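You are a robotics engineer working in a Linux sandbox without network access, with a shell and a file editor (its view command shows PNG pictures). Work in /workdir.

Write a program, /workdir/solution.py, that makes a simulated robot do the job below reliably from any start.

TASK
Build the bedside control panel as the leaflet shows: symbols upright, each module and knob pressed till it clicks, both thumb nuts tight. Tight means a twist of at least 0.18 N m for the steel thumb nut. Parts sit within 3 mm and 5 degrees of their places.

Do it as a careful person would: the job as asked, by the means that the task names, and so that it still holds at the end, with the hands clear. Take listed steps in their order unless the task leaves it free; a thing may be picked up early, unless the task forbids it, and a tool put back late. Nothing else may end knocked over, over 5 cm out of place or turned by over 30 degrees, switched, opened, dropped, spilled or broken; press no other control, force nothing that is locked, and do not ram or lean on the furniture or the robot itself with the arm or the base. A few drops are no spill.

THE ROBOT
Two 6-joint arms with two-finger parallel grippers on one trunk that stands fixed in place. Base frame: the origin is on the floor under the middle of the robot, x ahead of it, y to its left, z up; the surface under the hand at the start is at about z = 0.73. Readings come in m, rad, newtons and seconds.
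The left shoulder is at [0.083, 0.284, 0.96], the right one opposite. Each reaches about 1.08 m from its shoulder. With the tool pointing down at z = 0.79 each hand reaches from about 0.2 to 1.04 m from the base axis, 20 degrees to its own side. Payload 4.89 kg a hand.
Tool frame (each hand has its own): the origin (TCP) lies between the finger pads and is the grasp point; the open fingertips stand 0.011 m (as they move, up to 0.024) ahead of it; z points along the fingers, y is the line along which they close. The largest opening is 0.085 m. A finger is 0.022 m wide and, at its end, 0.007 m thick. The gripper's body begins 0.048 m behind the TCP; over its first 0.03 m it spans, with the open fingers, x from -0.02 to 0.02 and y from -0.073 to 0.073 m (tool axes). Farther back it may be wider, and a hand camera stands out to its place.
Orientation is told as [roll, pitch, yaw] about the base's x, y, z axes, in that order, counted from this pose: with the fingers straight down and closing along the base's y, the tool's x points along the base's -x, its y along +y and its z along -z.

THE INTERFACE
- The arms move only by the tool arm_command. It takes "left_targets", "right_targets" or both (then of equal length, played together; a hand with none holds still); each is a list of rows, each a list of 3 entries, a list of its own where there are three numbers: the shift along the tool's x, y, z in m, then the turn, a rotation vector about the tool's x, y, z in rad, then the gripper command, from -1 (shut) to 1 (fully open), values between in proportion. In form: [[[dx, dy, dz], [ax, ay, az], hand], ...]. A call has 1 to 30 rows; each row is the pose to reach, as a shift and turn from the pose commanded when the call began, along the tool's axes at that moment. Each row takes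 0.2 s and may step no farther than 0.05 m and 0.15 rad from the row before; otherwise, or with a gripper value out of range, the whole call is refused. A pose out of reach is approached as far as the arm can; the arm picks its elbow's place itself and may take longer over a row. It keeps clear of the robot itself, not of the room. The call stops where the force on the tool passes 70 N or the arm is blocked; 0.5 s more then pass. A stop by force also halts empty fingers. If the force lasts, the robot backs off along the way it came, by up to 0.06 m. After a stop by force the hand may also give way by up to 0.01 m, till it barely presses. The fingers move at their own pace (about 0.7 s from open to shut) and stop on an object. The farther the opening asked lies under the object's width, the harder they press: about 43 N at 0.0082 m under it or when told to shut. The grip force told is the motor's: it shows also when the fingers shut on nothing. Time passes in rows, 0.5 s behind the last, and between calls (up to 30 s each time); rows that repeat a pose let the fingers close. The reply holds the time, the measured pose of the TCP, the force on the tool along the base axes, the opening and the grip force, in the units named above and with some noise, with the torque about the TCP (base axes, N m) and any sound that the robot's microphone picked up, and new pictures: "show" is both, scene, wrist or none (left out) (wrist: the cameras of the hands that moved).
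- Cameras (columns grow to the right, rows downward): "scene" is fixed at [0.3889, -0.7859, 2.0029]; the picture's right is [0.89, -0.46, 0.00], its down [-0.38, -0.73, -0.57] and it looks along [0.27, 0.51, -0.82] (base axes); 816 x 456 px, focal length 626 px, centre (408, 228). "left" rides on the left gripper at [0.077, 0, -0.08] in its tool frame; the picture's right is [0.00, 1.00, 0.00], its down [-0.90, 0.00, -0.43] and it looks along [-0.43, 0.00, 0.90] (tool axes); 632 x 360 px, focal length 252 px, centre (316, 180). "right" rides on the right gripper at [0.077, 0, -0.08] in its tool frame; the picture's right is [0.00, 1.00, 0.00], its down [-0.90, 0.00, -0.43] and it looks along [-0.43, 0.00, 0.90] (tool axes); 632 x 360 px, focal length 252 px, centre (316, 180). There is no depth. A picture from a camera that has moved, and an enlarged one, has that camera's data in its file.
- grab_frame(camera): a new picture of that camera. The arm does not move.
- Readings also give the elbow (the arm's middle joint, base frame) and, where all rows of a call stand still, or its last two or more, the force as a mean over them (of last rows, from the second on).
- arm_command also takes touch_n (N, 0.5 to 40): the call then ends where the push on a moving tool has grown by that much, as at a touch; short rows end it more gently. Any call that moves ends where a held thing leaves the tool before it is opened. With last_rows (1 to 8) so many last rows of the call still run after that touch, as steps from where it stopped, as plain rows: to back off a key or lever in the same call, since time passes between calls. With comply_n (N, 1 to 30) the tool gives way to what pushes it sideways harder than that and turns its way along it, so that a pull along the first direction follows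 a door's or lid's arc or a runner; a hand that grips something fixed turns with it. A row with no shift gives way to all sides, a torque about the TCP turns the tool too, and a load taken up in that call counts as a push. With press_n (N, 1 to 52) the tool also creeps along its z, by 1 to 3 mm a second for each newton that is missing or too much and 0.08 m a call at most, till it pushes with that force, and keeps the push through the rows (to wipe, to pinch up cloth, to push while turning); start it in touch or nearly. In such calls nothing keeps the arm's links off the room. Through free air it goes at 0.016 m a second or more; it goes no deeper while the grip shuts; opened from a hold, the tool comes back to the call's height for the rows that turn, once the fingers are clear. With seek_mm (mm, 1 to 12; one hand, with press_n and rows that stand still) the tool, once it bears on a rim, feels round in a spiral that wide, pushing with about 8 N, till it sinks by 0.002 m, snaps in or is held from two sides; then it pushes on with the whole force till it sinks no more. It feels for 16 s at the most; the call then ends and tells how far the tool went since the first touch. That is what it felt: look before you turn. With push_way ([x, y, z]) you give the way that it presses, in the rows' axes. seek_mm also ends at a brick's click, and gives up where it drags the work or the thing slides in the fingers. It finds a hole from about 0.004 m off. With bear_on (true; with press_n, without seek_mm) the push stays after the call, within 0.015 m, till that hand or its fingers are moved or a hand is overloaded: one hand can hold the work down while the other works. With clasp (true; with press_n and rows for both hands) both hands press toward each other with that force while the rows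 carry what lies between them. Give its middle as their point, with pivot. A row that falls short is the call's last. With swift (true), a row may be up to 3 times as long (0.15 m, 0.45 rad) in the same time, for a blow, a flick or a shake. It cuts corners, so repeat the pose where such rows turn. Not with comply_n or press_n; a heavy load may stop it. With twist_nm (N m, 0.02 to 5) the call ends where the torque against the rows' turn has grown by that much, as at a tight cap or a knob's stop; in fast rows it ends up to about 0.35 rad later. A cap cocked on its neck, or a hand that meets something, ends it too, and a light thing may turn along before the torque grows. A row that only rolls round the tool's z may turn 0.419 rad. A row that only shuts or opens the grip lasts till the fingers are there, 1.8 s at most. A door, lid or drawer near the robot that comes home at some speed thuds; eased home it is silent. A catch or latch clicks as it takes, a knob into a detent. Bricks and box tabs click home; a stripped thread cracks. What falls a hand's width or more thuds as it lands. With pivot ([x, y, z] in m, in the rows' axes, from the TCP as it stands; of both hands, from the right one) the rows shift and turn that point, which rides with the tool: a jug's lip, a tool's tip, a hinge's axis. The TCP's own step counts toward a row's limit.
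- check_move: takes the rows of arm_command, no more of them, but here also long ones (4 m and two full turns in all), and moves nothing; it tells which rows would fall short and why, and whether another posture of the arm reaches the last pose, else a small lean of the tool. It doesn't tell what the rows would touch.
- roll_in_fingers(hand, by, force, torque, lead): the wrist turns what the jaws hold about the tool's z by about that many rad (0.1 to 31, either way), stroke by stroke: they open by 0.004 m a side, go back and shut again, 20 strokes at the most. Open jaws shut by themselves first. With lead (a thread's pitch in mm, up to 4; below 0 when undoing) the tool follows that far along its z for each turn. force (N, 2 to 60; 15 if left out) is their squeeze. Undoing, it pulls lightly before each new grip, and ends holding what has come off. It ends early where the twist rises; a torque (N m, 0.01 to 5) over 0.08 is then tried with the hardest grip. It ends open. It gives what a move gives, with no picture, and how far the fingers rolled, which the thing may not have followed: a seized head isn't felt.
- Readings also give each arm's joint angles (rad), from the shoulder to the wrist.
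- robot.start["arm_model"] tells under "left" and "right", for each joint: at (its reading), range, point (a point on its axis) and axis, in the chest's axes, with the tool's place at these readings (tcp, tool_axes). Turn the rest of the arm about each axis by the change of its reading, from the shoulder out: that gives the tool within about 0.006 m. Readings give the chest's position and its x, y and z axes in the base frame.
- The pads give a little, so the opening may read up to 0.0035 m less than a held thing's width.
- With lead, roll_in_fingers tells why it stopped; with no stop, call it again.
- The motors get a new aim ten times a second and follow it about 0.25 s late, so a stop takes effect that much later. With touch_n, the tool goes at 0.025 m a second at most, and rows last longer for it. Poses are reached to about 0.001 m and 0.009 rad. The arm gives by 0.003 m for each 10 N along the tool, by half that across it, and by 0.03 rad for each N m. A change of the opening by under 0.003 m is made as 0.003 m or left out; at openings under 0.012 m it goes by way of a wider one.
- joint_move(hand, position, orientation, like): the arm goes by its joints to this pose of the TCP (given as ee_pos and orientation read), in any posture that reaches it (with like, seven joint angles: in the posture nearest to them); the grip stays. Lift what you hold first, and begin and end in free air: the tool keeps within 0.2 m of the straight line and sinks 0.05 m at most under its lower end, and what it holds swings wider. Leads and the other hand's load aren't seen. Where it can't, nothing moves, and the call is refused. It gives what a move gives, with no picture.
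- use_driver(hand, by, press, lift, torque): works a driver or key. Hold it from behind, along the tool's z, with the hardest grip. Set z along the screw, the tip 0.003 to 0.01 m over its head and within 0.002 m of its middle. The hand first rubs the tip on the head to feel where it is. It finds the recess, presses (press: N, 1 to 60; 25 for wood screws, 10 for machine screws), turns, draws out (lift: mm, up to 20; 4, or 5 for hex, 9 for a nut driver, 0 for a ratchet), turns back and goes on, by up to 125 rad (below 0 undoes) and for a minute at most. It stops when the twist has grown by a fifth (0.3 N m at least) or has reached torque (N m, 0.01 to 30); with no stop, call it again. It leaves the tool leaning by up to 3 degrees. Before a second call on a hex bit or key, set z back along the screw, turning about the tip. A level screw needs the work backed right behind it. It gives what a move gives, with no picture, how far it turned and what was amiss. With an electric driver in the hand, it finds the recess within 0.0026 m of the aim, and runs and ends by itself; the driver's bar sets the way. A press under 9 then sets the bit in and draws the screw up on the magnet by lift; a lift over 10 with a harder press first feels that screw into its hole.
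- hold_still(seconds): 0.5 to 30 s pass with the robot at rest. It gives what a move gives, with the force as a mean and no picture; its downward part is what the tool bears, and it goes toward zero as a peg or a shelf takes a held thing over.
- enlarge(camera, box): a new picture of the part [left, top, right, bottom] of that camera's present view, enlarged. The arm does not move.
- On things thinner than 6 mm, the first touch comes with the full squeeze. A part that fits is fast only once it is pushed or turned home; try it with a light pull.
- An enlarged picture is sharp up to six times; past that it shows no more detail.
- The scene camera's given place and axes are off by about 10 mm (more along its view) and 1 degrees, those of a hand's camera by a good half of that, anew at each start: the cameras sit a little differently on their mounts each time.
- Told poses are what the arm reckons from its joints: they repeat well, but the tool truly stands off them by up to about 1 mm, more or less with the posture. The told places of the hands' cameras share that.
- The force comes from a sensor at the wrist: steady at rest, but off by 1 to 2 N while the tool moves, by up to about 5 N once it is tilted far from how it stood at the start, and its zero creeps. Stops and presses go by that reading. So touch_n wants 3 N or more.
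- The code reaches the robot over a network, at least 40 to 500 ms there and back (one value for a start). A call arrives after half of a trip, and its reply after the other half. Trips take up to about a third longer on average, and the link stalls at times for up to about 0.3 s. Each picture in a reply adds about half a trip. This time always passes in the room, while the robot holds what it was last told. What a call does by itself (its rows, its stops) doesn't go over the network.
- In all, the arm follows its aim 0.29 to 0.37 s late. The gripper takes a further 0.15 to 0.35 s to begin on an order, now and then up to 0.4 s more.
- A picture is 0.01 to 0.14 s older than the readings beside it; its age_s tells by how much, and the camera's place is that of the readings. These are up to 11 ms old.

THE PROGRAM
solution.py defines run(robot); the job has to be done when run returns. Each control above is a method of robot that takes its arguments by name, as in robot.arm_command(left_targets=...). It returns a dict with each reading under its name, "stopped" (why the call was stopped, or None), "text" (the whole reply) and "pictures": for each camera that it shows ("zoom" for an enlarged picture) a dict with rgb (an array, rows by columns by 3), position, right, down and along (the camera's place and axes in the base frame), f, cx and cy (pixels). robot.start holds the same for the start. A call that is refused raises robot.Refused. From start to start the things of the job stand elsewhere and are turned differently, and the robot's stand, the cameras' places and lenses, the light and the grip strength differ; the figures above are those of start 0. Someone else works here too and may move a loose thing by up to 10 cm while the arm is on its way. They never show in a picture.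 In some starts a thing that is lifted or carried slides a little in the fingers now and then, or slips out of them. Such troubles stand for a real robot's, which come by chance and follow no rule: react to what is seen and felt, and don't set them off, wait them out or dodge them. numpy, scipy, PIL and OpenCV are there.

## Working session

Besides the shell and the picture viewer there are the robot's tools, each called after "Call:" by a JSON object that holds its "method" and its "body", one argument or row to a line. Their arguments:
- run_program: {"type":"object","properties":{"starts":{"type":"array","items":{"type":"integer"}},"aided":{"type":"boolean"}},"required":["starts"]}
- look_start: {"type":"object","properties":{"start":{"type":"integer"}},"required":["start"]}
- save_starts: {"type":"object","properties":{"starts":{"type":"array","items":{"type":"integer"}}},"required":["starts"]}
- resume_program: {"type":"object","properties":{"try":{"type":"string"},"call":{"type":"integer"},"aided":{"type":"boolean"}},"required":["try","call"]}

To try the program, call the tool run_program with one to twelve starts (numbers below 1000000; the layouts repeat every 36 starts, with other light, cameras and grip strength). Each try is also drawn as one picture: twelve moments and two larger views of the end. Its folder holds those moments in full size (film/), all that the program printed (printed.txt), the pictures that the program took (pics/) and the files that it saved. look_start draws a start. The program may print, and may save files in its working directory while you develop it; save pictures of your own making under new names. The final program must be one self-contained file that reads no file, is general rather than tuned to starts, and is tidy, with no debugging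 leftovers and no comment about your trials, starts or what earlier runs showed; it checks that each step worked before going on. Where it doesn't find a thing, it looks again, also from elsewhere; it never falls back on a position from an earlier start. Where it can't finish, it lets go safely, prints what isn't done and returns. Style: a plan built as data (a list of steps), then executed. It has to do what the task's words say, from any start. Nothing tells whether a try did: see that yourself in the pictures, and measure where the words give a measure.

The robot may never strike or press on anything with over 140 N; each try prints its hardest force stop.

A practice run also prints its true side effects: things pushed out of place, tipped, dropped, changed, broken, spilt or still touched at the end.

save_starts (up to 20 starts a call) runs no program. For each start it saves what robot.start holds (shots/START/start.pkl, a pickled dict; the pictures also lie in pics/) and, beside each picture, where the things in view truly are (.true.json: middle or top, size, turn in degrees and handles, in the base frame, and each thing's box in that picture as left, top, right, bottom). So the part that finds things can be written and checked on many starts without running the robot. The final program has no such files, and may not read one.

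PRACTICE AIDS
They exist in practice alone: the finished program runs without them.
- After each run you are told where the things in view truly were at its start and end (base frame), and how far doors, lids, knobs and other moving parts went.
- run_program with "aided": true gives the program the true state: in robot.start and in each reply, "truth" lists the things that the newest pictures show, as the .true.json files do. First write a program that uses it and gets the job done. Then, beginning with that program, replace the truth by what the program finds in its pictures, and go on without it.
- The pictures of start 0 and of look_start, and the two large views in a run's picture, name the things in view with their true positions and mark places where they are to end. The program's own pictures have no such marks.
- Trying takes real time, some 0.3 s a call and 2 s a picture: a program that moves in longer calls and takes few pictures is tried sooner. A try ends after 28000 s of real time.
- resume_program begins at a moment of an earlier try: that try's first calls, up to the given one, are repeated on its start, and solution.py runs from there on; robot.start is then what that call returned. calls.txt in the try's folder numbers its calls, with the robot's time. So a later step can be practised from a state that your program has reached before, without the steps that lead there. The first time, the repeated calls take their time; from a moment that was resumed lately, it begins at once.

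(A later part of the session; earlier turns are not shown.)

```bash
        raise Trouble(f'no grip reaches the {part.kind.name}', part.T)

    def fetch(self, step):
        """Brings the step's part, upright in a hand, to just above its seat; returns that arm and the tool's seated pose."""
        for _ in range(8):
            part = self.find(step.kind)
            if part.kind is not step.kind and part.T[2, 2] > 0.9:
                part.kind = step.kind
            grip = self.pick(part, lambda: self.grip_to_fit(part, step) if part.kind is step.kind else None)
            if grip:
                break
            if part is self.find(step.kind) and not self.grip_to_fit(part, step):
                self.shift(part, self.fitters(step))
        else:
            raise Trouble(f'the {step.kind.name} could not be brought to hand')
        arm = grip.arm
        for _ in range(3):
            hold = inverse(arm.load_pose)
            cost, yaw = self.best_seat(arm, step, self.seat_relief(), hold, hand_points(round(grip.width / MM)))
            if cost == math.inf:
                break
            self.travel(arm, self.room.seat(step, yaw) @ hold)
            self.measure_load(arm)
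            if self.measure_base(arm):
                goal = self.room.seat(step, yaw) @ inverse(arm.load_pose)
                for _ in range(2):
                    arm.go(shifted(goal, Z * (step.kind.sort.rim + 4 * MM)))
                return arm, goal
        raise Trouble(f'the seat of the {step.kind.name} is out of reach')

    def press_on_top(self, arm, step):
        """Presses a part home with the fingertips; tells whether it then stands at its height."""
        sort, seat = step.kind.sort, self.room.seat(step)
        opening = 4 * MM if sort.round else 16 * MM
        closing = np.rint(seat[:3, :3].T @ arm.T[:3, 1]) if not sort.round else seat[:3, :3].T @ arm.T[:3, 1]
        goal = seat @ tool_hold(sort.half[2] * Z, -Z, unit(closing * [1, 1, 0]), opening)
        arm.opening = opening
        arm.go(arm.aloft(goal))
        if arm.lower(shifted(goal, -3 * MM * Z), 5) > sort.rim + 1.5 * MM:
            return False
        clicked = arm.press(30)
        return clicked or abs(arm.T[2, 3] - goal[2, 3]) < 1.2 * MM

    # ---- the steps

    def snap_in(self, step):
        """Sets a module or knob on its seat and presses it till it clicks."""
        arm, goal = self.fetch(step)
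        rim = step.kind.sort.rim
        on_rim = arm.lower(shifted(goal, -2 * MM * Z), 4) - 2 * MM > rim - 2 * MM
        clicked = 'snap' in arm.heard or arm.press(26, seek=3 if on_rim else None)
        if not clicked and arm.T[2, 3] - goal[2, 3] > rim - 3 * MM:
            raise Trouble(f'the {step.kind.name} did not go in')
        arm.let_go()
        arm.lift()
        for _ in range(3):
            if not clicked:
                clicked = self.press_on_top(arm, step)
                arm.lift()
        if not clicked:
            raise Stuck(f'the {step.kind.name} is in its seat, but did not click')

    def lay_on(self, step):
        """Lays the face plate over the modules and studs."""
        arm, goal = self.fetch(step)
        if arm.lower(shifted(goal, -3 * MM * Z), 5) > 7 * MM:
            arm.press(10, seek=3)
        else:
            arm.press(12)
        if arm.T[2, 3] - goal[2, 3] > 4 * MM:
            raise Trouble('the face plate did not go down')
        arm.let_go()
        arm.lift()

    def screw_on(self, step):
        """Sets a thumb nut on its stud, runs it down stroke by stroke and tightens it."""
        arm, goal = self.fetch(step)
        if arm.lower(goal, 4) > NUTS.rim - 1.5 * MM:
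            arm.press(6, seek=3)
        if arm.T[2, 3] - goal[2, 3] > NUTS.rim - 1.5 * MM:
            raise Trouble('the thumb nut did not find its stud')
        width, arm.load = arm.load_width, None
        level = self.room.seat(step) @ tool_hold(2 * MM * Z, -Z, Y, width)
        relief, points, turned = self.seat_relief(), arm.points(width + 8 * MM), 0.0

        def free_roll(way):
            poses = (pose(arm.T[:3, :3] @ turn(way * 0.1 * k * Z), level[:3, 3] + 4 * MM * Z) for k in range(1, 60))
            return 0.1 * len(list(itertools.takewhile(lambda T: relief.strain(arm, T, points) < math.inf, poses)))

        def roll(angle, pace, rise, **options):
            before, count = arm.posture(arm.T), min(30, math.ceil(abs(angle) / pace))
            angle = math.copysign(min(abs(angle), 30 * pace), angle)
            shift = arm.T[:3, :3].T @ rise
            arm.command([(shift * k / count, angle * k / count * Z) for k in range(1, count + 1)], **options)
            return angle

        while turned < 70:
            ahead = free_roll(1) - 0.1
            if ahead > 0.3:
                options = {'press_n': 4} if turned < 7 else {}
                pace = 0.4 if turned + ahead < 31 else 0.14
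                angle = min(ahead, 30 * pace)
                turned += roll(angle, pace, -Z * MM * angle / (2 * math.pi), twist_nm=0.15, **options)
                if arm.stopped and self.tighten(arm, free_roll(1)):
                    arm.set_opening(width + 8 * MM)
                    return arm.lift()
            if free_roll(1) < 1.0:
                arm.set_opening(width + 8 * MM)
                roll(-(free_roll(-1) - 0.1), 0.4, np.zeros(3))
                upright = pose(turn(lean_and_yaw(arm.T[:3, :3])[1] * Z) @ DOWN, level[:3, 3])
                arm.go(upright)
                arm.set_opening(0)
                if abs(arm.width - width) > 3 * MM:
                    arm.set_opening(width + 8 * MM)
                    raise Trouble('the thumb nut came off its stud', level)
        raise Stuck('the thumb nut turns without getting tight')

    def tighten(self, arm, room_to_turn):
        """Turns on in small steps; tells whether the twist has come to what a tight nut needs, with room to spare."""
        for _ in range(min(10, int(room_to_turn / 0.06))):
            if arm.twist > 0.3:
                arm.command([(np.zeros(3), np.zeros(3))] * 2)
                if arm.twist > 0.3:
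                    return True
            arm.command([(np.zeros(3), 0.06 * Z)])
        return False

    def look_over(self, _):
        self.survey()

    def bring_near(self, _):
        pass

    # ---- running the plan

    def recover(self, trouble):
        """Gets the hands up and empty, and looks again where things may have moved."""
        for arm in self.arms:
            if not arm.load and arm.opening < 10 * MM:
                arm.set_opening(0.05)
            arm.lift()
        if trouble.near is not None and self.room.base is not None:
            looker = min(self.arms, key=lambda arm: (not arm.load, np.linalg.norm(arm.T[:3, 3] - trouble.near)))
            self.look_again(looker, trouble.near)
        for arm in (arm for arm in self.arms if arm.load):
            hold = inverse(arm.load_pose)
            ups = sorted([*np.eye(3), *-np.eye(3)], key=lambda up: hold[:3, 2] @ up - 0.25 * up[2])
            arm.load.T = arm.T @ arm.load_pose
            spot = self.free_spot(arm.load, Grip(0, arm, hold, arm.load_width, ups[0]), [arm], lambda points: True)
            if spot is None:
                raise Stuck(f'there is no room to put the {arm.load.kind.name} down')
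            self.set_down(arm, spot)

    def do(self, step):
        trouble = None
        for _ in range(self.ATTEMPTS):
            try:
                if trouble:
                    self.recover(trouble)
                return step.action(self, step)
            except Trouble as new:
                print(f'Trying again: {new}.')
                trouble = new
        raise Stuck(str(trouble))

    def withdraw(self):
        """Lets go of whatever is still held and takes both hands clear."""
        for _ in range(3):
            try:
                self.recover(Trouble('the work ends'))
                for arm in sorted(self.arms, key=lambda arm: -gap(arm.T, arm.rest)[0]):
                    self.travel(arm, arm.rest, MAX_OPENING, rest_other=False)
                return
            except (Trouble, Stuck) as trouble:
                print(f'While withdrawing: {trouble}.')

    def carry_out(self, plan):
        self.todo = list(plan)
        try:
            while self.todo:
                step = self.todo[0]
                self.do(step)
                if step.kind:
                    self.room.fit(step)
                self.todo.pop(0)
        except Stuck as reason:
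            print(f'Stopped: {reason}.')
        self.withdraw()
        left = [step.kind.name if step.kind else step.action.__name__.replace('_', ' ') for step in self.todo]
        print(f'Not done: {", ".join(left)}.' if left else 'The panel is built.')


class Stuck(Exception):
    """The work cannot go on."""


def seated(action, kind, x, y, z):
    return Step(action, kind, np.array([x, y, z]) * MM)


# The leaflet's steps, in its order. Seats are in mm on the base, whose +y is up for the symbols.
PLAN = [
    Step(Worker.look_over, None, None),
    Step(Worker.bring_near, None, None),
    *[seated(Worker.snap_in, kind, *seat, FRAME_TOP)
      for kind, seat in zip((THERMOSTAT, SOCKET, CHARGER, FAN), WIDE_SEATS)],
    *[seated(Worker.snap_in, kind, *seat, FRAME_TOP)
      for kind, seat in zip((READING, CEILING, MASTER, NIGHT, PRIVACY, MAID, CEILING, READING), SWITCH_SEATS)],
    seated(Worker.lay_on, FACE_PLATE, 0, 0, FRAME_TOP),
    *[seated(Worker.screw_on, THUMB_NUT, x, 0, 41) for x in STUDS],
    seated(Worker.snap_in, GOLD_KNOB, *WIDE_SEATS[0], 49),
    seated(Worker.snap_in, BLACK_KNOB, *WIDE_SEATS[3], 49),
]


def run(robot):
    Worker(robot).carry_out(PLAN)
EOF
python3 - <<'EOF'
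s=open('/workdir/src/p1.py').read()
s=s.replace("HANDS = ('left', 'right')\n","HANDS = ('left', 'right')\nTABLE_HEIGHT = 0.73  # about; measured on the base\nTRAVEL_HEIGHT = 0.07  # above the table, for the lowest point of hand and load\n")
s=s.replace("        self.round = half[0] == half[1]\n","        self.round = half[0] == half[1]\n        self.skin = skin(shape.boxes, 12 * MM)\n")
a=s.index("def skin("); b=s.index("@functools.lru_cache")
sk=s[a:b]; s=s[:a]+s[b:]
s=s.replace("# ---------------------------------------------------------------- the kit",sk+"# ---------------------------------------------------------------- the kit")
open('/workdir/src/main.py','w').write(s+open('/workdir/src/p2.py').read())
EOF
cat > dev/hooks.py <<'EOF'


# ================= development hooks
import pickle, sys, time, traceback, resource, os
_log = open('log.txt', 'w', buffering=1)
_S = {'clock': 0, 'n': 0, 'depth': 0, 'img': 0, 'step': ''}
def _L(*a): print('[%d %.0f]' % (_S['n'], _S['clock']), *a, file=_log)
def _p(T): return '(%.4f %.4f %.4f)' % tuple(T[:3, 3])
def _names(sh): return next((k for k, v in globals().items() if v is sh and k.isupper()), 'PANEL')
def _draw(v, shape, T, screens=(), tag=''):
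    im = v.pixels.clip(0, 255).astype(np.uint8)
    e = Edges(v, shape, T, screens)
    if len(e.points):
        o, c = e.nearest(2)
        for u, oo, cc in zip(e.at, o, c):
            cv2.circle(im, tuple(int(x) for x in u * 16), 14, (0, 255, 0) if abs(oo) < 1.2 and cc > .5 else (255, 0, 255), -1, cv2.LINE_AA, 4)
    cv2.putText(im, tag, (4, 14), 0, .45, (255, 255, 0), 1)
    cv2.imwrite('f%04d_%d.jpg' % (_S['n'], _S['img']), im[..., ::-1], [1, 85]); _S['img'] += 1
class _Spy:
    def __init__(s, r): s._r = r; s.start = r.start; s.Refused = r.Refused
    def __getattr__(s, k):
        def f(**kw):
            r = getattr(s._r, k)(**kw); _S['n'] += 1; _S['clock'] = r.get('clock', _S['clock'])
            if k == 'arm_command':
                h = 'left' if 'left_targets' in kw else 'right'; o = {a: b for a, b in kw.items() if 'targets' not in a and a != 'push_way'}
                extra = [l for l in r['text'].split('\n') if not l.startswith(('left_', 'right_', 'chest', 'clock', 'right joints', 'left joints', 'stops so far', 'heard', 'stopped')) and l.strip()]
                if o or r.get('stopped') or r.get('heard') or extra or len(kw[h + '_targets']) == 1:
                    _L('   ', h[0], o, r[h + '_ee_pos'], 'F', r[h + '_ft_force'], 'Tz', r[h + '_torque'][2], 'w', r[h + '_width'], r.get('stopped') or '', r.get('heard') or '', extra or '')
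            return r
        return f
_align = align
def align(shape, T, views, span, slack=0.0, axes=np.eye(3), screens=()):
    T2, s = _align(shape, T, views, span, slack, axes, screens)
    who = sys._getframe(1).f_code.co_name
    if who not in ('find_parts', 'take_stock'):
        d = axes.T @ (T2[:3, 3] - T[:3, 3]) * 1000; w = axes.T @ turn_vector(T2[:3, :3] @ T[:3, :3].T) / DEG
        tag = '%s %s sup %.2f d %s w %s' % (who, _names(shape), s, d.round(1), w.round(1))
        _L('  ', tag, _p(T2))
        if views: _draw(views[0], shape, T2, screens, tag)
    return T2, s
_cal = calibrate
def calibrate(shape, T, views):
    T2, s = _cal(shape, T, views); _L('calibrate', len(views), _p(T2), '%.2f' % s, (views[0].mount * 1000).round(1), 'yaw %.2f' % math.degrees(math.atan2(T2[1, 0], T2[0, 0])))
    return T2, s
def _wrap(cls, name, post=None):
    f = getattr(cls, name)
    def g(self, *a, **k):
        r = f(self, *a, **k); post(self, r, *a, **k); return r
    setattr(cls, name, g)
def _desc(p): return '%s %s up%s sup %.2f leg %s %s' % (p.kind.name, _p(p.T), np.rint(p.T[2, :3]).astype(int), p.support, p.legible, sorted(round(float(m), 1) for m in p.misfit.values())[:2])
_wrap(Worker, 'take_stock', lambda w, r, v, around=None: [_L('stock', len(w.room.loose), 'cpu %.0f' % time.process_time())] + [_L('     ', _desc(p)) for p in w.room.loose if around is None or np.linalg.norm(p.T[:2, 3] - around[:2]) < .2])
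_wrap(Worker, 'inspect', lambda w, r, arm, p: _L('   read', r, _desc(p)))
_wrap(Worker, 'pick', lambda w, r, p, c: r and _L('  picked', p.kind.name, r.arm.side, 'cost %.1f' % r.cost, 'hold z', r.hold[:3, 2].round(2), 'y', r.hold[:3, 1].round(1), 'up', r.up.round()))
_wrap(Worker, 'set_down', lambda w, r, arm, T: _L('  set down', _p(T)))
_lower = Arm.lower
def _lo(self, T, touch):
    before = (T[:3, 3] - self.T[:3, 3]) * 1000
    r = _lower(self, T, touch); _L('    lower from', before.round(1), 'short %.1f' % (r * 1000), 'off', ((self.T[:2, 3] - T[:2, 3]) * 1000).round(1), '%.1f deg' % (gap(self.T, T)[1] / DEG)); return r
Arm.lower = _lo
_do = Worker.do
def _d(self, step):
    _L('STEP', step.action.__name__, step.kind and step.kind.name, 'cpu %.0f' % time.process_time(), 'mem', resource.getrusage(0).ru_maxrss // 1024)
    _S['w'] = self; _do(self, step)
Worker.do = _d
_ti = Trouble.__init__
def _t(self, what, near=None): _ti(self, what, near); _L('TROUBLE', what, None if near is None else _p(near))
Trouble.__init__ = _t
_run = run
def run(robot):
    try: _run(_Spy(robot))
    except Exception: _L(traceback.format_exc()); raise
    _L('END cpu %.0f' % time.process_time())
EOF
cat > mk.sh <<'EOF'
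cd /workdir; cat src/main.py dev/hooks.py > solution.py; python3 -m py_compile solution.py && python3 -c "
import sys; sys.path.insert(0,'src'); import main; print('ok',len(main.PLAN))"
EOF
sh mk.sh; wc -l src/main.py; rm src/p1.py src/p2.py
```

```text
ok 19
1553 src/main.py
```

```bash
cd /workdir; ls; wc -l src/main.py dev/hooks.py; cat mk.sh; sed -n 1,420p src/main.py
```

```text
__pycache__
dev
mk.sh
pics
runs
sheet.py
shots
solution.py
src
start0
tab.py
v
 1553 src/main.py
   72 dev/hooks.py
 1625 total
cd /workdir; cat src/main.py dev/hooks.py > solution.py; python3 -m py_compile solution.py && python3 -c "
import sys; sys.path.insert(0,'src'); import main; print('ok',len(main.PLAN))"
"""Builds the bedside control panel as its leaflet shows.

The hand cameras survey the table and are calibrated on the panel base. Every thing is found by
fitting its known edges to the pictures, and is measured again just before it is gripped and once
more in the hand. Lengths are in metres unless a comment says mm; poses are 4 x 4 matrices.
"""
import functools
import itertools
import math
from collections import namedtuple

import cv2
import numpy as np
from scipy.optimize import linear_sum_assignment

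MM = 1e-3
DEG = math.pi / 180
X, Y, Z = np.eye(3)
HANDS = ('left', 'right')
TABLE_HEIGHT = 0.73  # about; measured on the base
TRAVEL_HEIGHT = 0.07  # above the table, for the lowest point of hand and load


# ---------------------------------------------------------------- poses

def turn(vector):
    return cv2.Rodrigues(np.asarray(vector, float))[0]


def turn_vector(R):
    return cv2.Rodrigues(np.ascontiguousarray(R[:3, :3]))[0].ravel()


def pose(R=np.eye(3), at=(0, 0, 0)):
    T = np.eye(4)
    T[:3, :3], T[:3, 3] = R, at
    return T


def inverse(T):
    return pose(T[:3, :3].T, -T[:3, :3].T @ T[:3, 3])


def carry(T, points):
    return np.asarray(points) @ T[:3, :3].T + T[:3, 3]


def shifted(T, by):
    return pose(T[:3, :3], T[:3, 3] + by)


def nudged(T, step, axes=np.eye(3)):
    """T after a shift (step[:3]) and a turn about its own origin (step[3:]), both told in `axes`."""
    return pose(turn(axes @ step[3:]) @ T[:3, :3], T[:3, 3] + axes @ step[:3])


def gap(A, B):
    """Distance and angle between two poses."""
    return np.linalg.norm(A[:3, 3] - B[:3, 3]), np.linalg.norm(turn_vector(A[:3, :3].T @ B[:3, :3]))


def unit(v):
    return v / np.maximum(np.linalg.norm(v, axis=-1, keepdims=True), 1e-12)


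def extents(x, y, z):
    """Tolerances along and about three axes, given in mm and degrees."""
    return np.array([x[0] * MM, y[0] * MM, z[0] * MM, x[1] * DEG, y[1] * DEG, z[1] * DEG])


# ---------------------------------------------------------------- shapes

# A prism along z, in mm. Forms: box, disc, pit (only its rim shows), hole (goes right through),
# outline (edges without bulk) and bulk (bulk without edges).
Prism = namedtuple('Prism', 'form x y width length bottom top radius', defaults=(0,))
CORNERS = np.array(list(itertools.product((-1, 1), repeat=3)))


class Shape:
    """A thing's edges as points, each with the normals of its two faces, and its bulk as boxes."""

    def __init__(self, prisms, pitch=4):
        self.prisms, self.pitch = prisms, pitch
        edges, boxes = [], []
        for p in prisms:
            owner = -1
            if p.form in ('box', 'disc', 'bulk'):
                owner = len(boxes)
                boxes.append([[p.x, p.y, (p.bottom + p.top) / 2], [p.width / 2, p.length / 2, (p.top - p.bottom) / 2]])
            if p.form != 'bulk':
                edges += [(*edge, owner) for edge in self._edges(p)]
        points, self.face_a, self.face_b, radius, self.smooth, self.owner = map(np.array, zip(*edges))
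        self.radius = radius[:, None] * MM
        self.core = points * MM - self.radius * (self.face_a + self.face_b)
        self.tangent = unit(np.cross(self.face_a, self.face_b))
        self.boxes = np.array(boxes).reshape(-1, 2, 3) * MM

    def _edges(self, p):
        middle, half = np.array([p.x, p.y, 0]), np.array([p.width, p.length, 0]) / 2
        sides = [X, Y, -X, -Y]
        if p.form == 'disc':
            angles = np.linspace(0, 2 * math.pi, max(8, round(math.pi * p.width / self.pitch)), endpoint=False)
            rim = [(middle + n * p.width / 2, n) for n in (turn(a * Z) @ X for a in angles)]
        else:
            rim = []
            for n, t in zip(sides, np.roll(sides, 1, 0)):
                count = max(2, round(2 * abs(t @ half) / self.pitch))
                rim += [(middle + (n + t * s) * half, n) for s in np.linspace(-1, 1, count + 2)[1:-1]]
        hollow = p.form in ('pit', 'hole')
        for point, n in rim:
            yield point + p.top * Z, -n if hollow else n, Z, p.radius, False
            if p.form != 'pit' and p.top > p.bottom:
                yield point + p.bottom * Z, -n if hollow else n, -Z, p.radius, False
        if not hollow:
            is_disc = p.form == 'disc'
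            for a, b in zip(sides, np.roll(sides, 1, 0)):
                for z in np.linspace(p.bottom, p.top, round((p.top - p.bottom) / self.pitch) + 2)[1:-1]:
                    yield middle + (a + b) * half + z * Z, a, b, p.width / 2 if is_disc else p.radius, is_disc

    def edges_from(self, eye):
        """Points, tangents and weights of the edges that show from `eye`; outlines count double."""
        a = (self.face_a * (eye - self.core)).sum(1, keepdims=True)
        b = (self.face_b * (eye - self.core)).sum(1, keepdims=True)
        outline = (a > 0) != (b > 0)
        crease = (a > 0) & (b > 0) & ~self.smooth[:, None]
        out = np.where(outline, abs(b) * self.face_a + abs(a) * self.face_b, self.face_a + self.face_b)
        points = self.core + self.radius * unit(out)
        keep = np.flatnonzero(outline | crease)
        behind = pierced(points[keep], eye, self.boxes) & (self.owner[keep, None] != np.arange(len(self.boxes)))
        keep = keep[~behind.any(1)]
        return points[keep], self.tangent[keep], np.where(outline[keep, 0], 1.0, 0.5)

    def corners(self):
        """The eight corners of each box."""
        return self.boxes[:, :1] + CORNERS * self.boxes[:, 1:]

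    def joined(self, other, at):
        x, y, z = np.asarray(at) / MM
        moved = [p._replace(x=p.x + x, y=p.y + y, bottom=p.bottom + z, top=p.top + z) for p in other.prisms]
        return Shape(self.prisms + moved, self.pitch)


def pierced(points, eye, boxes):
    """Which of the boxes (middle, half size) stand between each point and the eye."""
    ray = (eye - points)[:, None]
    ray = np.where(abs(ray) < 1e-9, 1e-9, ray)
    middle, half = (boxes[:, 0] - points[:, None]) / ray, boxes[:, 1] / abs(ray)
    return np.maximum((middle - half).max(2), 0) + 1e-3 < np.minimum((middle + half).min(2), 1)


def skin(boxes, spacing):
    """Points all over the boxes' faces."""
    points = []
    for middle, half in boxes:
        lattice = np.array(list(itertools.product(*(np.linspace(-1, 1, int(2 * h / spacing) + 2) for h in half))))
        points.append(middle + half * lattice[abs(lattice).max(1) == 1])
    return np.vstack(points)


# ---------------------------------------------------------------- the kit

def module_shape(body, cap, shaft=False):
    prisms = [Prism('box', 0, 0, body, 42, -14, 0, 0.5), Prism('box', 0, 0, cap, 44, 0, 14, 1)]
    return Shape(prisms + [Prism('disc', 0, 0, 5, 5, 14, 23)] * shaft)


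FRAME_TOP = 26
STUDS = (-120, 120)
WIDE_SEATS = [((i - 1.5) * 51, 34) for i in range(4)]
SWITCH_SEATS = [((i - 3.5) * 25.5, -34) for i in range(8)]

# Loose parts have their origin in their middle; base, plate and leaflet on their underside.
SWITCH = module_shape(20, 22)
WIDE = module_shape(44, 48)
DIAL = module_shape(44, 48, shaft=True)
KNOB = Shape([Prism('disc', 0, 0, 25.5, 25.5, -8, 8, 1)], 3)
NUT = Shape([Prism('disc', 0, 0, 25.5, 25.5, -3.6, 7, 0.5)], 3)
BASE = Shape([Prism('box', 0, 0, 270, 150, 3, FRAME_TOP)]
             + [Prism('outline', 0, 0, 211, 123, FRAME_TOP, FRAME_TOP)]
             + [Prism('pit', x, y, 45.2, 43.2, 12, FRAME_TOP) for x, y in WIDE_SEATS]
             + [Prism('pit', x, y, 21.2, 43.2, 12, FRAME_TOP) for x, y in SWITCH_SEATS]
             + [Prism('disc', x, 0, 6, 6, FRAME_TOP, 45) for x in STUDS], 8)
PLATE = Shape([Prism('outline', 0, 0, 270, 150, 0, 8), Prism('box', 0, 0, 124, 13, 8, 26, 1)]
              + [Prism('hole', 0, y, 205.4, 47.5, 0, 8) for y in (-34, 34)]
              + [Prism('bulk', 0, y, 269, w, 0.3, 7.7) for y, w in ((-66.4, 16.2), (0, 19.5), (66.4, 16.2))]
              + [Prism('bulk', x, 0, 31.3, 149, 0.3, 7.7) for x in (-118.85, 118.85)], 8)
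TABLE = Shape([Prism('outline', 0, 0, 800, 1150, 0, 0)], 15)
LEAFLET = Shape([Prism('outline', 0, 0, 200, 420, 0, 0)]
                + [Prism('bulk', 7 * k, 0, 210 - 14 * k, 430, 27 * k + 1, 27 * k + 28) for k in range(10)], 10)
SHEET = Shape([Prism('outline', 0, 0, 297, 420, 0, 0)], 8)
SHEET_ON_LEAFLET = pose(turn(-61 * DEG * Y), (-0.028, 0, 0.130))


class Sort:
    """What like parts share (mm): half size, the fingertips' height on the part when it is fitted,
    and how far above its seat it can first meet a rim."""

    def __init__(self, shape, half, tips, rim):
        self.shape, self.half, self.tips, self.rim = shape, np.array(half) * MM, tips * MM, rim * MM
        self.round = half[0] == half[1]
        self.skin = skin(shape.boxes, 12 * MM)

    def rested(self, T, floor):
        return pose(T[:3, :3], [*T[:2, 3], floor + abs(T[2, :3]) @ self.half])


SWITCHES, WIDES, DIALS = Sort(SWITCH, (11, 22, 14), 3, 14), Sort(WIDE, (24, 22, 14), 3, 14), Sort(DIAL, (24, 22, 14), 3, 14)
KNOBS, NUTS = Sort(KNOB, (12.75, 12.75, 8), -4, 8), Sort(NUT, (12.75, 12.75, 7), -4.8, 11)
PLATES = Sort(PLATE, (135, 6.5, 0), 11, 19)


class Kind:
    """A part by name: its colour as a share of the table's, and what is printed on its face.

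    A stroke is (points in mm, width, ink), the symbol's top toward +y. Width 0 fills the polygon, and
    a word as width is written into the box between the points. Ink is 1 for light, -1 for dark.
    """
    DOTS_PER_MM = 8

    def __init__(self, name, sort, colour, strokes=(), turns=(0,)):
        self.name, self.sort, self.colour, self.turns = name, sort, np.log(colour), turns
        self.ink = None
        if strokes:
            self.ink = np.zeros((48 * self.DOTS_PER_MM,) * 2, np.float32)
            for points, width, ink in strokes:
                self._draw(np.rint(self._dots(np.array(points, float))).astype(np.int32), width, ink)
            self.ink = cv2.GaussianBlur(self.ink, (0, 0), 0.7 * self.DOTS_PER_MM)

    def _dots(self, mm):
        return (mm * [1, -1] + 24) * self.DOTS_PER_MM

    def _draw(self, dots, width, ink):
        if isinstance(width, str):
            word = cv2.putText(np.zeros((60, 240), np.uint8), width, (8, 48), cv2.FONT_HERSHEY_SIMPLEX, 1.5, 1, 6)
            x, y, w, h = cv2.boundingRect(word)
            (left, top), (right, bottom) = dots.min(0), dots.max(0)
            self.ink[top:bottom, left:right] = ink * cv2.resize(word[y:y + h, x:x + w].astype(float), (right - left, bottom - top))
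        elif width:
            cv2.polylines(self.ink, [np.vstack([dots[:1], dots])], False, ink, round(width * self.DOTS_PER_MM))
        else:
            cv2.fillPoly(self.ink, [dots], ink)

    def ink_at(self, points):
        columns, rows = self._dots(points[:, :2] / MM).astype(int).T
        return self.ink[rows, columns]


def dial_dots(sizes, ink):
    return [([17.6 * (turn((210 - 30 * i) * DEG * Z) @ X)[:2]], size, ink) for i, size in enumerate(sizes)]


def rectangle(x, y, width, height, ink):
    return [(x + a * width / 2, y + b * height / 2) for a, b in ((-1, -1), (1, -1), (1, 1), (-1, 1))], 0, ink


BLACK = np.log([0.35, 0.35, 0.36])
READING = Kind('reading lamp switch', SWITCHES, (1.43, 1.40, 1.40), [
    ([(-2.8, 14.5), (2.8, 14.5), (5.7, 7.7), (-5.7, 7.7)], 0, -1), ([(0, 8), (0, 3)], 1.6, -1),
    rectangle(0, 2, 7.2, 1.5, -1), ([(-7.5, -12), (7.5, -8)], 'READ', -1)])
CEILING = Kind('ceiling light switch', SWITCHES, (0.87, 0.89, 0.93), [
    rectangle(0, 13.2, 13, 1.6, 1), ([(-4.2, 12), (4.2, 12), (2.8, 8), (-2.8, 8)], 0, 1),
    *[([(3 * k, 6.2), (5 * k, 2)], 1.3, 1) for k in (-1, 0, 1)], ([(-7.5, -12), (7.5, -8)], 'ROOM', 1)])
MASTER = Kind('master switch', SWITCHES, (0.40, 0.40, 0.43), [
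    ([(0, 7.3)], 12.4, 1), ([(0, 7.3)], 9.6, 0), ([(0, 10), (0, 14)], 5, 0), ([(0, 7.5), (0, 14.5)], 1.5, 1),
    ([(-7.5, -13), (7.5, -7.5)], 'ALL', 1)])
NIGHT = Kind('night light switch', SWITCHES, (0.42, 0.55, 0.84), [
    ([(0, 8)], 13, 1), ([(3.5, 10.5)], 11, 0), ([(-7.5, -12), (7.5, -8)], 'NIGHT', 1)])
PRIVACY = Kind('privacy switch', SWITCHES, (0.99, 0.38, 0.38), [
    ([(0, 8)], 13.3, 1), ([(0, 8)], 10.3, 0), rectangle(0, 8, 8, 2.4, 1), ([(-7.5, -12), (7.5, -8)], 'QUIET', 1)])
MAID = Kind('maid call switch', SWITCHES, (0.41, 0.71, 0.52), [
    ([(-5.5, 6.5), (-1.3, 2.7), (6.3, 13)], 2, 1), ([(-7.5, -13), (7.5, -7.5)], 'TIDY', 1)])
THERMOSTAT = Kind('thermostat module', DIALS, (1.31, 1.22, 1.07), [
    *dial_dots([2.9] * 9, -1), ([(-8, -19), (8, -15)], 'TEMP', -1)])
FAN = Kind('fan speed module', DIALS, (0.89, 0.90, 0.95), [
    *dial_dots(np.linspace(1.5, 4.2, 9), 1), ([(-6.5, -19.5), (6.5, -15)], 'FAN', 1)])
SOCKET = Kind('socket module', WIDES, (1.38, 1.35, 1.35), [
    *[([(x, 0)], 5.3, -1) for x in (-9.5, 9.5)], *[rectangle(0, y, 4, 4, -0.4) for y in (-17, 17)]], turns=(0, 180))
CHARGER = Kind('charger module', WIDES, (0.35, 0.36, 0.38), [
    *[rectangle(0, y, *size) for y in (10.5, -1.5) for size in ((14.5, 6.5, 0.6), (12.5, 4.5, 0), (11, 2, 1))],
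    ([(-6.5, -16.5), (6.5, -10)], '5 V', 1)])
GOLD_KNOB = Kind('thermostat knob', KNOBS, (1.15, 0.96, 0.51), turns=range(0, 360, 30))
BLACK_KNOB = Kind('fan speed knob', KNOBS, (0.34, 0.34, 0.35), turns=range(0, 360, 30))
THUMB_NUT = Kind('steel thumb nut', NUTS, (1.06, 1.06, 1.09), [([(0, 0)], 6.5, -1)], turns=range(0, 360, 30))
FACE_PLATE = Kind('face plate', PLATES, (1.3, 1.1, 0.5), turns=(0, 180))
SMALL_KINDS = (READING, CEILING, MASTER, NIGHT, PRIVACY, MAID, THERMOSTAT, FAN, SOCKET, CHARGER,
               GOLD_KNOB, BLACK_KNOB, THUMB_NUT)


# ---------------------------------------------------------------- the robot's body

DOWN = np.diag([-1.0, 1.0, -1.0])
UPPER_ARM, FOREARM, WRIST_OFFSET, WRIST_LINK, TOOL_LENGTH = 0.425, 0.392, 0.1333, 0.1, 0.242
MAX_OPENING = 0.085
CAMERA_AT, CAMERA_LOOKS, CAMERA_TILT = np.array([0.077, 0, -0.08]), np.array([-0.4305, 0, 0.9025]), 25.5


def fingertip(opening):
    """How far the fingertips stand ahead of the TCP."""
    return math.sqrt(0.05715 ** 2 - (opening / 2 - 0.0049) ** 2) - 0.0325


def finger_boxes(opening):
    """The fingers in the tool frame, as (middle, half size)."""
    tip = fingertip(opening) / MM
    return np.array([[[0, side * (opening / 2 / MM + thick / 2), tip - (near + far) / 2], [wide, thick / 2, (far - near) / 2]]
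                     for side in (-1, 1)
                     for wide, thick, near, far in ((11, 7.5, 0, 38), (11, 14, 7, 45), (14, 24, 33, 50), (20, 34, 42, 72))]) * MM


@functools.lru_cache(maxsize=None)
def hand_points(opening_mm):
    body = np.array([[[0, 0, -74], [22, 46, 26]], [[0, 0, -150], [39, 39, 50]],
                     [[-43, 0, -100], [15, 20, 22]], [[65, 0, -98], [36, 16, 20]]]) * MM
    fingers = finger_boxes(opening_mm * MM)
    return np.vstack([skin(fingers[[0, 1, 4, 5]], 6 * MM), skin(fingers[[2, 3, 6, 7]], 9 * MM), skin(body, 12 * MM)])


def lean_and_yaw(R):
    """A tool orientation as a lean (a level rotation vector) after a yaw."""
    axis = np.cross(-Z, R[:, 2])
    lean = unit(axis) * math.atan2(np.linalg.norm(axis), -R[2, 2])
    level = turn(-lean) @ R @ DOWN
    return lean, math.atan2(level[1, 0], level[0, 0])


def glide(start, goal, long_way):
    """Close-set tool poses from start to goal; seen from above, the wrist goes straight."""
    (lean0, yaw0), (lean1, yaw1) = lean_and_yaw(start[:3, :3]), lean_and_yaw(goal[:3, :3])
    spin = math.remainder(yaw1 - yaw0, 2 * math.pi)
    spin -= math.copysign(2 * math.pi, spin) * long_way
    count = int(max(gap(start, goal)[0] / 0.012, (abs(spin) + np.linalg.norm(lean1 - lean0)) / 0.033)) + 2
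    poses = []
    for f in np.linspace(0, 1, count)[1:]:
        R = turn(lean0 + f * (lean1 - lean0)) @ turn((yaw0 + f * spin) * Z) @ DOWN
        between = start + f * (goal - start)
        poses.append(pose(R, between[:3, 3] + TOOL_LENGTH * (R[:, 2] - between[:3, 2]) * [1, 1, 0]))
    return poses


# ---------------------------------------------------------------- pictures

class View:
    """A picture from a hand camera. `mount` is that camera's shared correction to its told pose;
    `screens` are the posed boxes that ride in front of it."""

    def __init__(self, picture, mount, screens):
        self.pixels = cv2.GaussianBlur(picture['rgb'].astype(np.float32), (0, 0), 0.7)
        axes = np.column_stack([picture['right'], picture['down'], picture['along']])
        self.told = pose(turn(turn_vector(axes)), picture['position'])
        self.focal, self.centre = picture['f'], np.array([picture['cx'], picture['cy']]) - 0.5
        self.size = np.array(self.pixels.shape[1::-1])
        self.mount = mount
        self.screens = screens

    def camera(self, mount=None):
        return nudged(self.told, self.mount if mount is None else mount, self.told[:3, :3])

    def project(self, points, mount=None):
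        local = carry(inverse(self.camera(mount)), points)
        return self.centre + self.focal * local[..., :2] / np.maximum(local[..., 2:], 1e-3)

    def sees(self, points, screens=()):
        """Which points are in the picture and behind neither the fingers nor other boxes."""
        at, eye = self.project(points), self.camera()[:3, 3]
        seen = ((at > 3) & (at < self.size - 4)).all(1)
        for T, boxes in [*self.screens, *screens]:
            seen[seen] = ~pierced(carry(inverse(T), points[seen]), carry(inverse(T), eye), boxes).any(1)
        return seen

    def sample(self, at):
        at = at.astype(np.float32)
        return cv2.remap(self.pixels, at[..., 0], at[..., 1], cv2.INTER_LINEAR, borderMode=cv2.BORDER_REPLICATE)


class Edges:
    """A shape's edge points in one view, and the picture's contrast across each of them."""
    FAINT = 4.0

    def __init__(self, view, shape, T, screens=()):
        points, tangents, weights = shape.edges_from(carry(inverse(T), view.camera()[:3, 3]))
        seen = view.sees(carry(T, points), screens)
        self.view, self.T, self.points, self.weights = view, T, points[seen], weights[seen]
        self.at = view.project(carry(T, self.points))
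        self.normals = unit(view.project(carry(T, self.points + 1e-4 * tangents[seen])) - self.at) @ [[0, 1], [-1, 0]]

    def offsets(self, T, mount=None):
        """How far the edges move across themselves, in pixels, with the shape at T."""
        return ((self.view.project(carry(T, self.points), mount) - self.at) * self.normals).sum(1)

    def rates(self, axes):
        return np.column_stack([self.offsets(nudged(self.T, step, axes)) for step in np.eye(6) * 1e-5]) / 1e-5

    def contrast(self, reach):
        """Contrast at half-pixel steps from -reach to reach (a whole number of pixels)."""
        steps = np.arange(-2 * reach - 1, 2 * reach + 2) / 2
        line = self.view.sample(self.at[:, None] + steps[:, None] * self.normals[:, None])
        return np.sqrt(((line[:, 2:] - line[:, :-2]) ** 2).mean(2))

    def nearest(self, reach):
        """Offset of the clearest edge near each point, and how clear it is, from 0 to 1."""
        contrast = self.contrast(reach)
        before, here, after = contrast[:, :-2], contrast[:, 1:-1], contrast[:, 2:]
        steps = np.arange(1 - 2 * reach, 2 * reach) / 2
        peaks = np.where((here > before) & (here >= after), here, 0)
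        best = (np.sqrt(peaks) * np.exp(-(steps / reach) ** 2)).argmax(1)
        before, here, after, peak = (a[np.arange(len(best)), best] for a in (before, here, after, peaks))
        fine = (before - after) / np.minimum(before - 2 * here + after, -1e-6) / 4
        return steps[best] + np.clip(fine, -0.25, 0.25), peak ** 2 / (peak ** 2 + self.FAINT ** 2)


def edges_in(views, shape, T, screens):
    return [e for e in (Edges(view, shape, T, screens) for view in views) if len(e.points) >= 8]


def search(shape, T, views, span, axes=np.eye(3), screens=()):
    """Tries ever finer grids of poses within `span` (three of its six entries) for the best edge match."""
    free = np.flatnonzero(span)
    grid = np.array(list(itertools.product(np.linspace(-1, 1, 9), repeat=len(free))))
    for scale in (1, 0.35, 0.12):
        steps, score = grid * span[free] * scale, -0.03 * (grid ** 2).sum(1)
```

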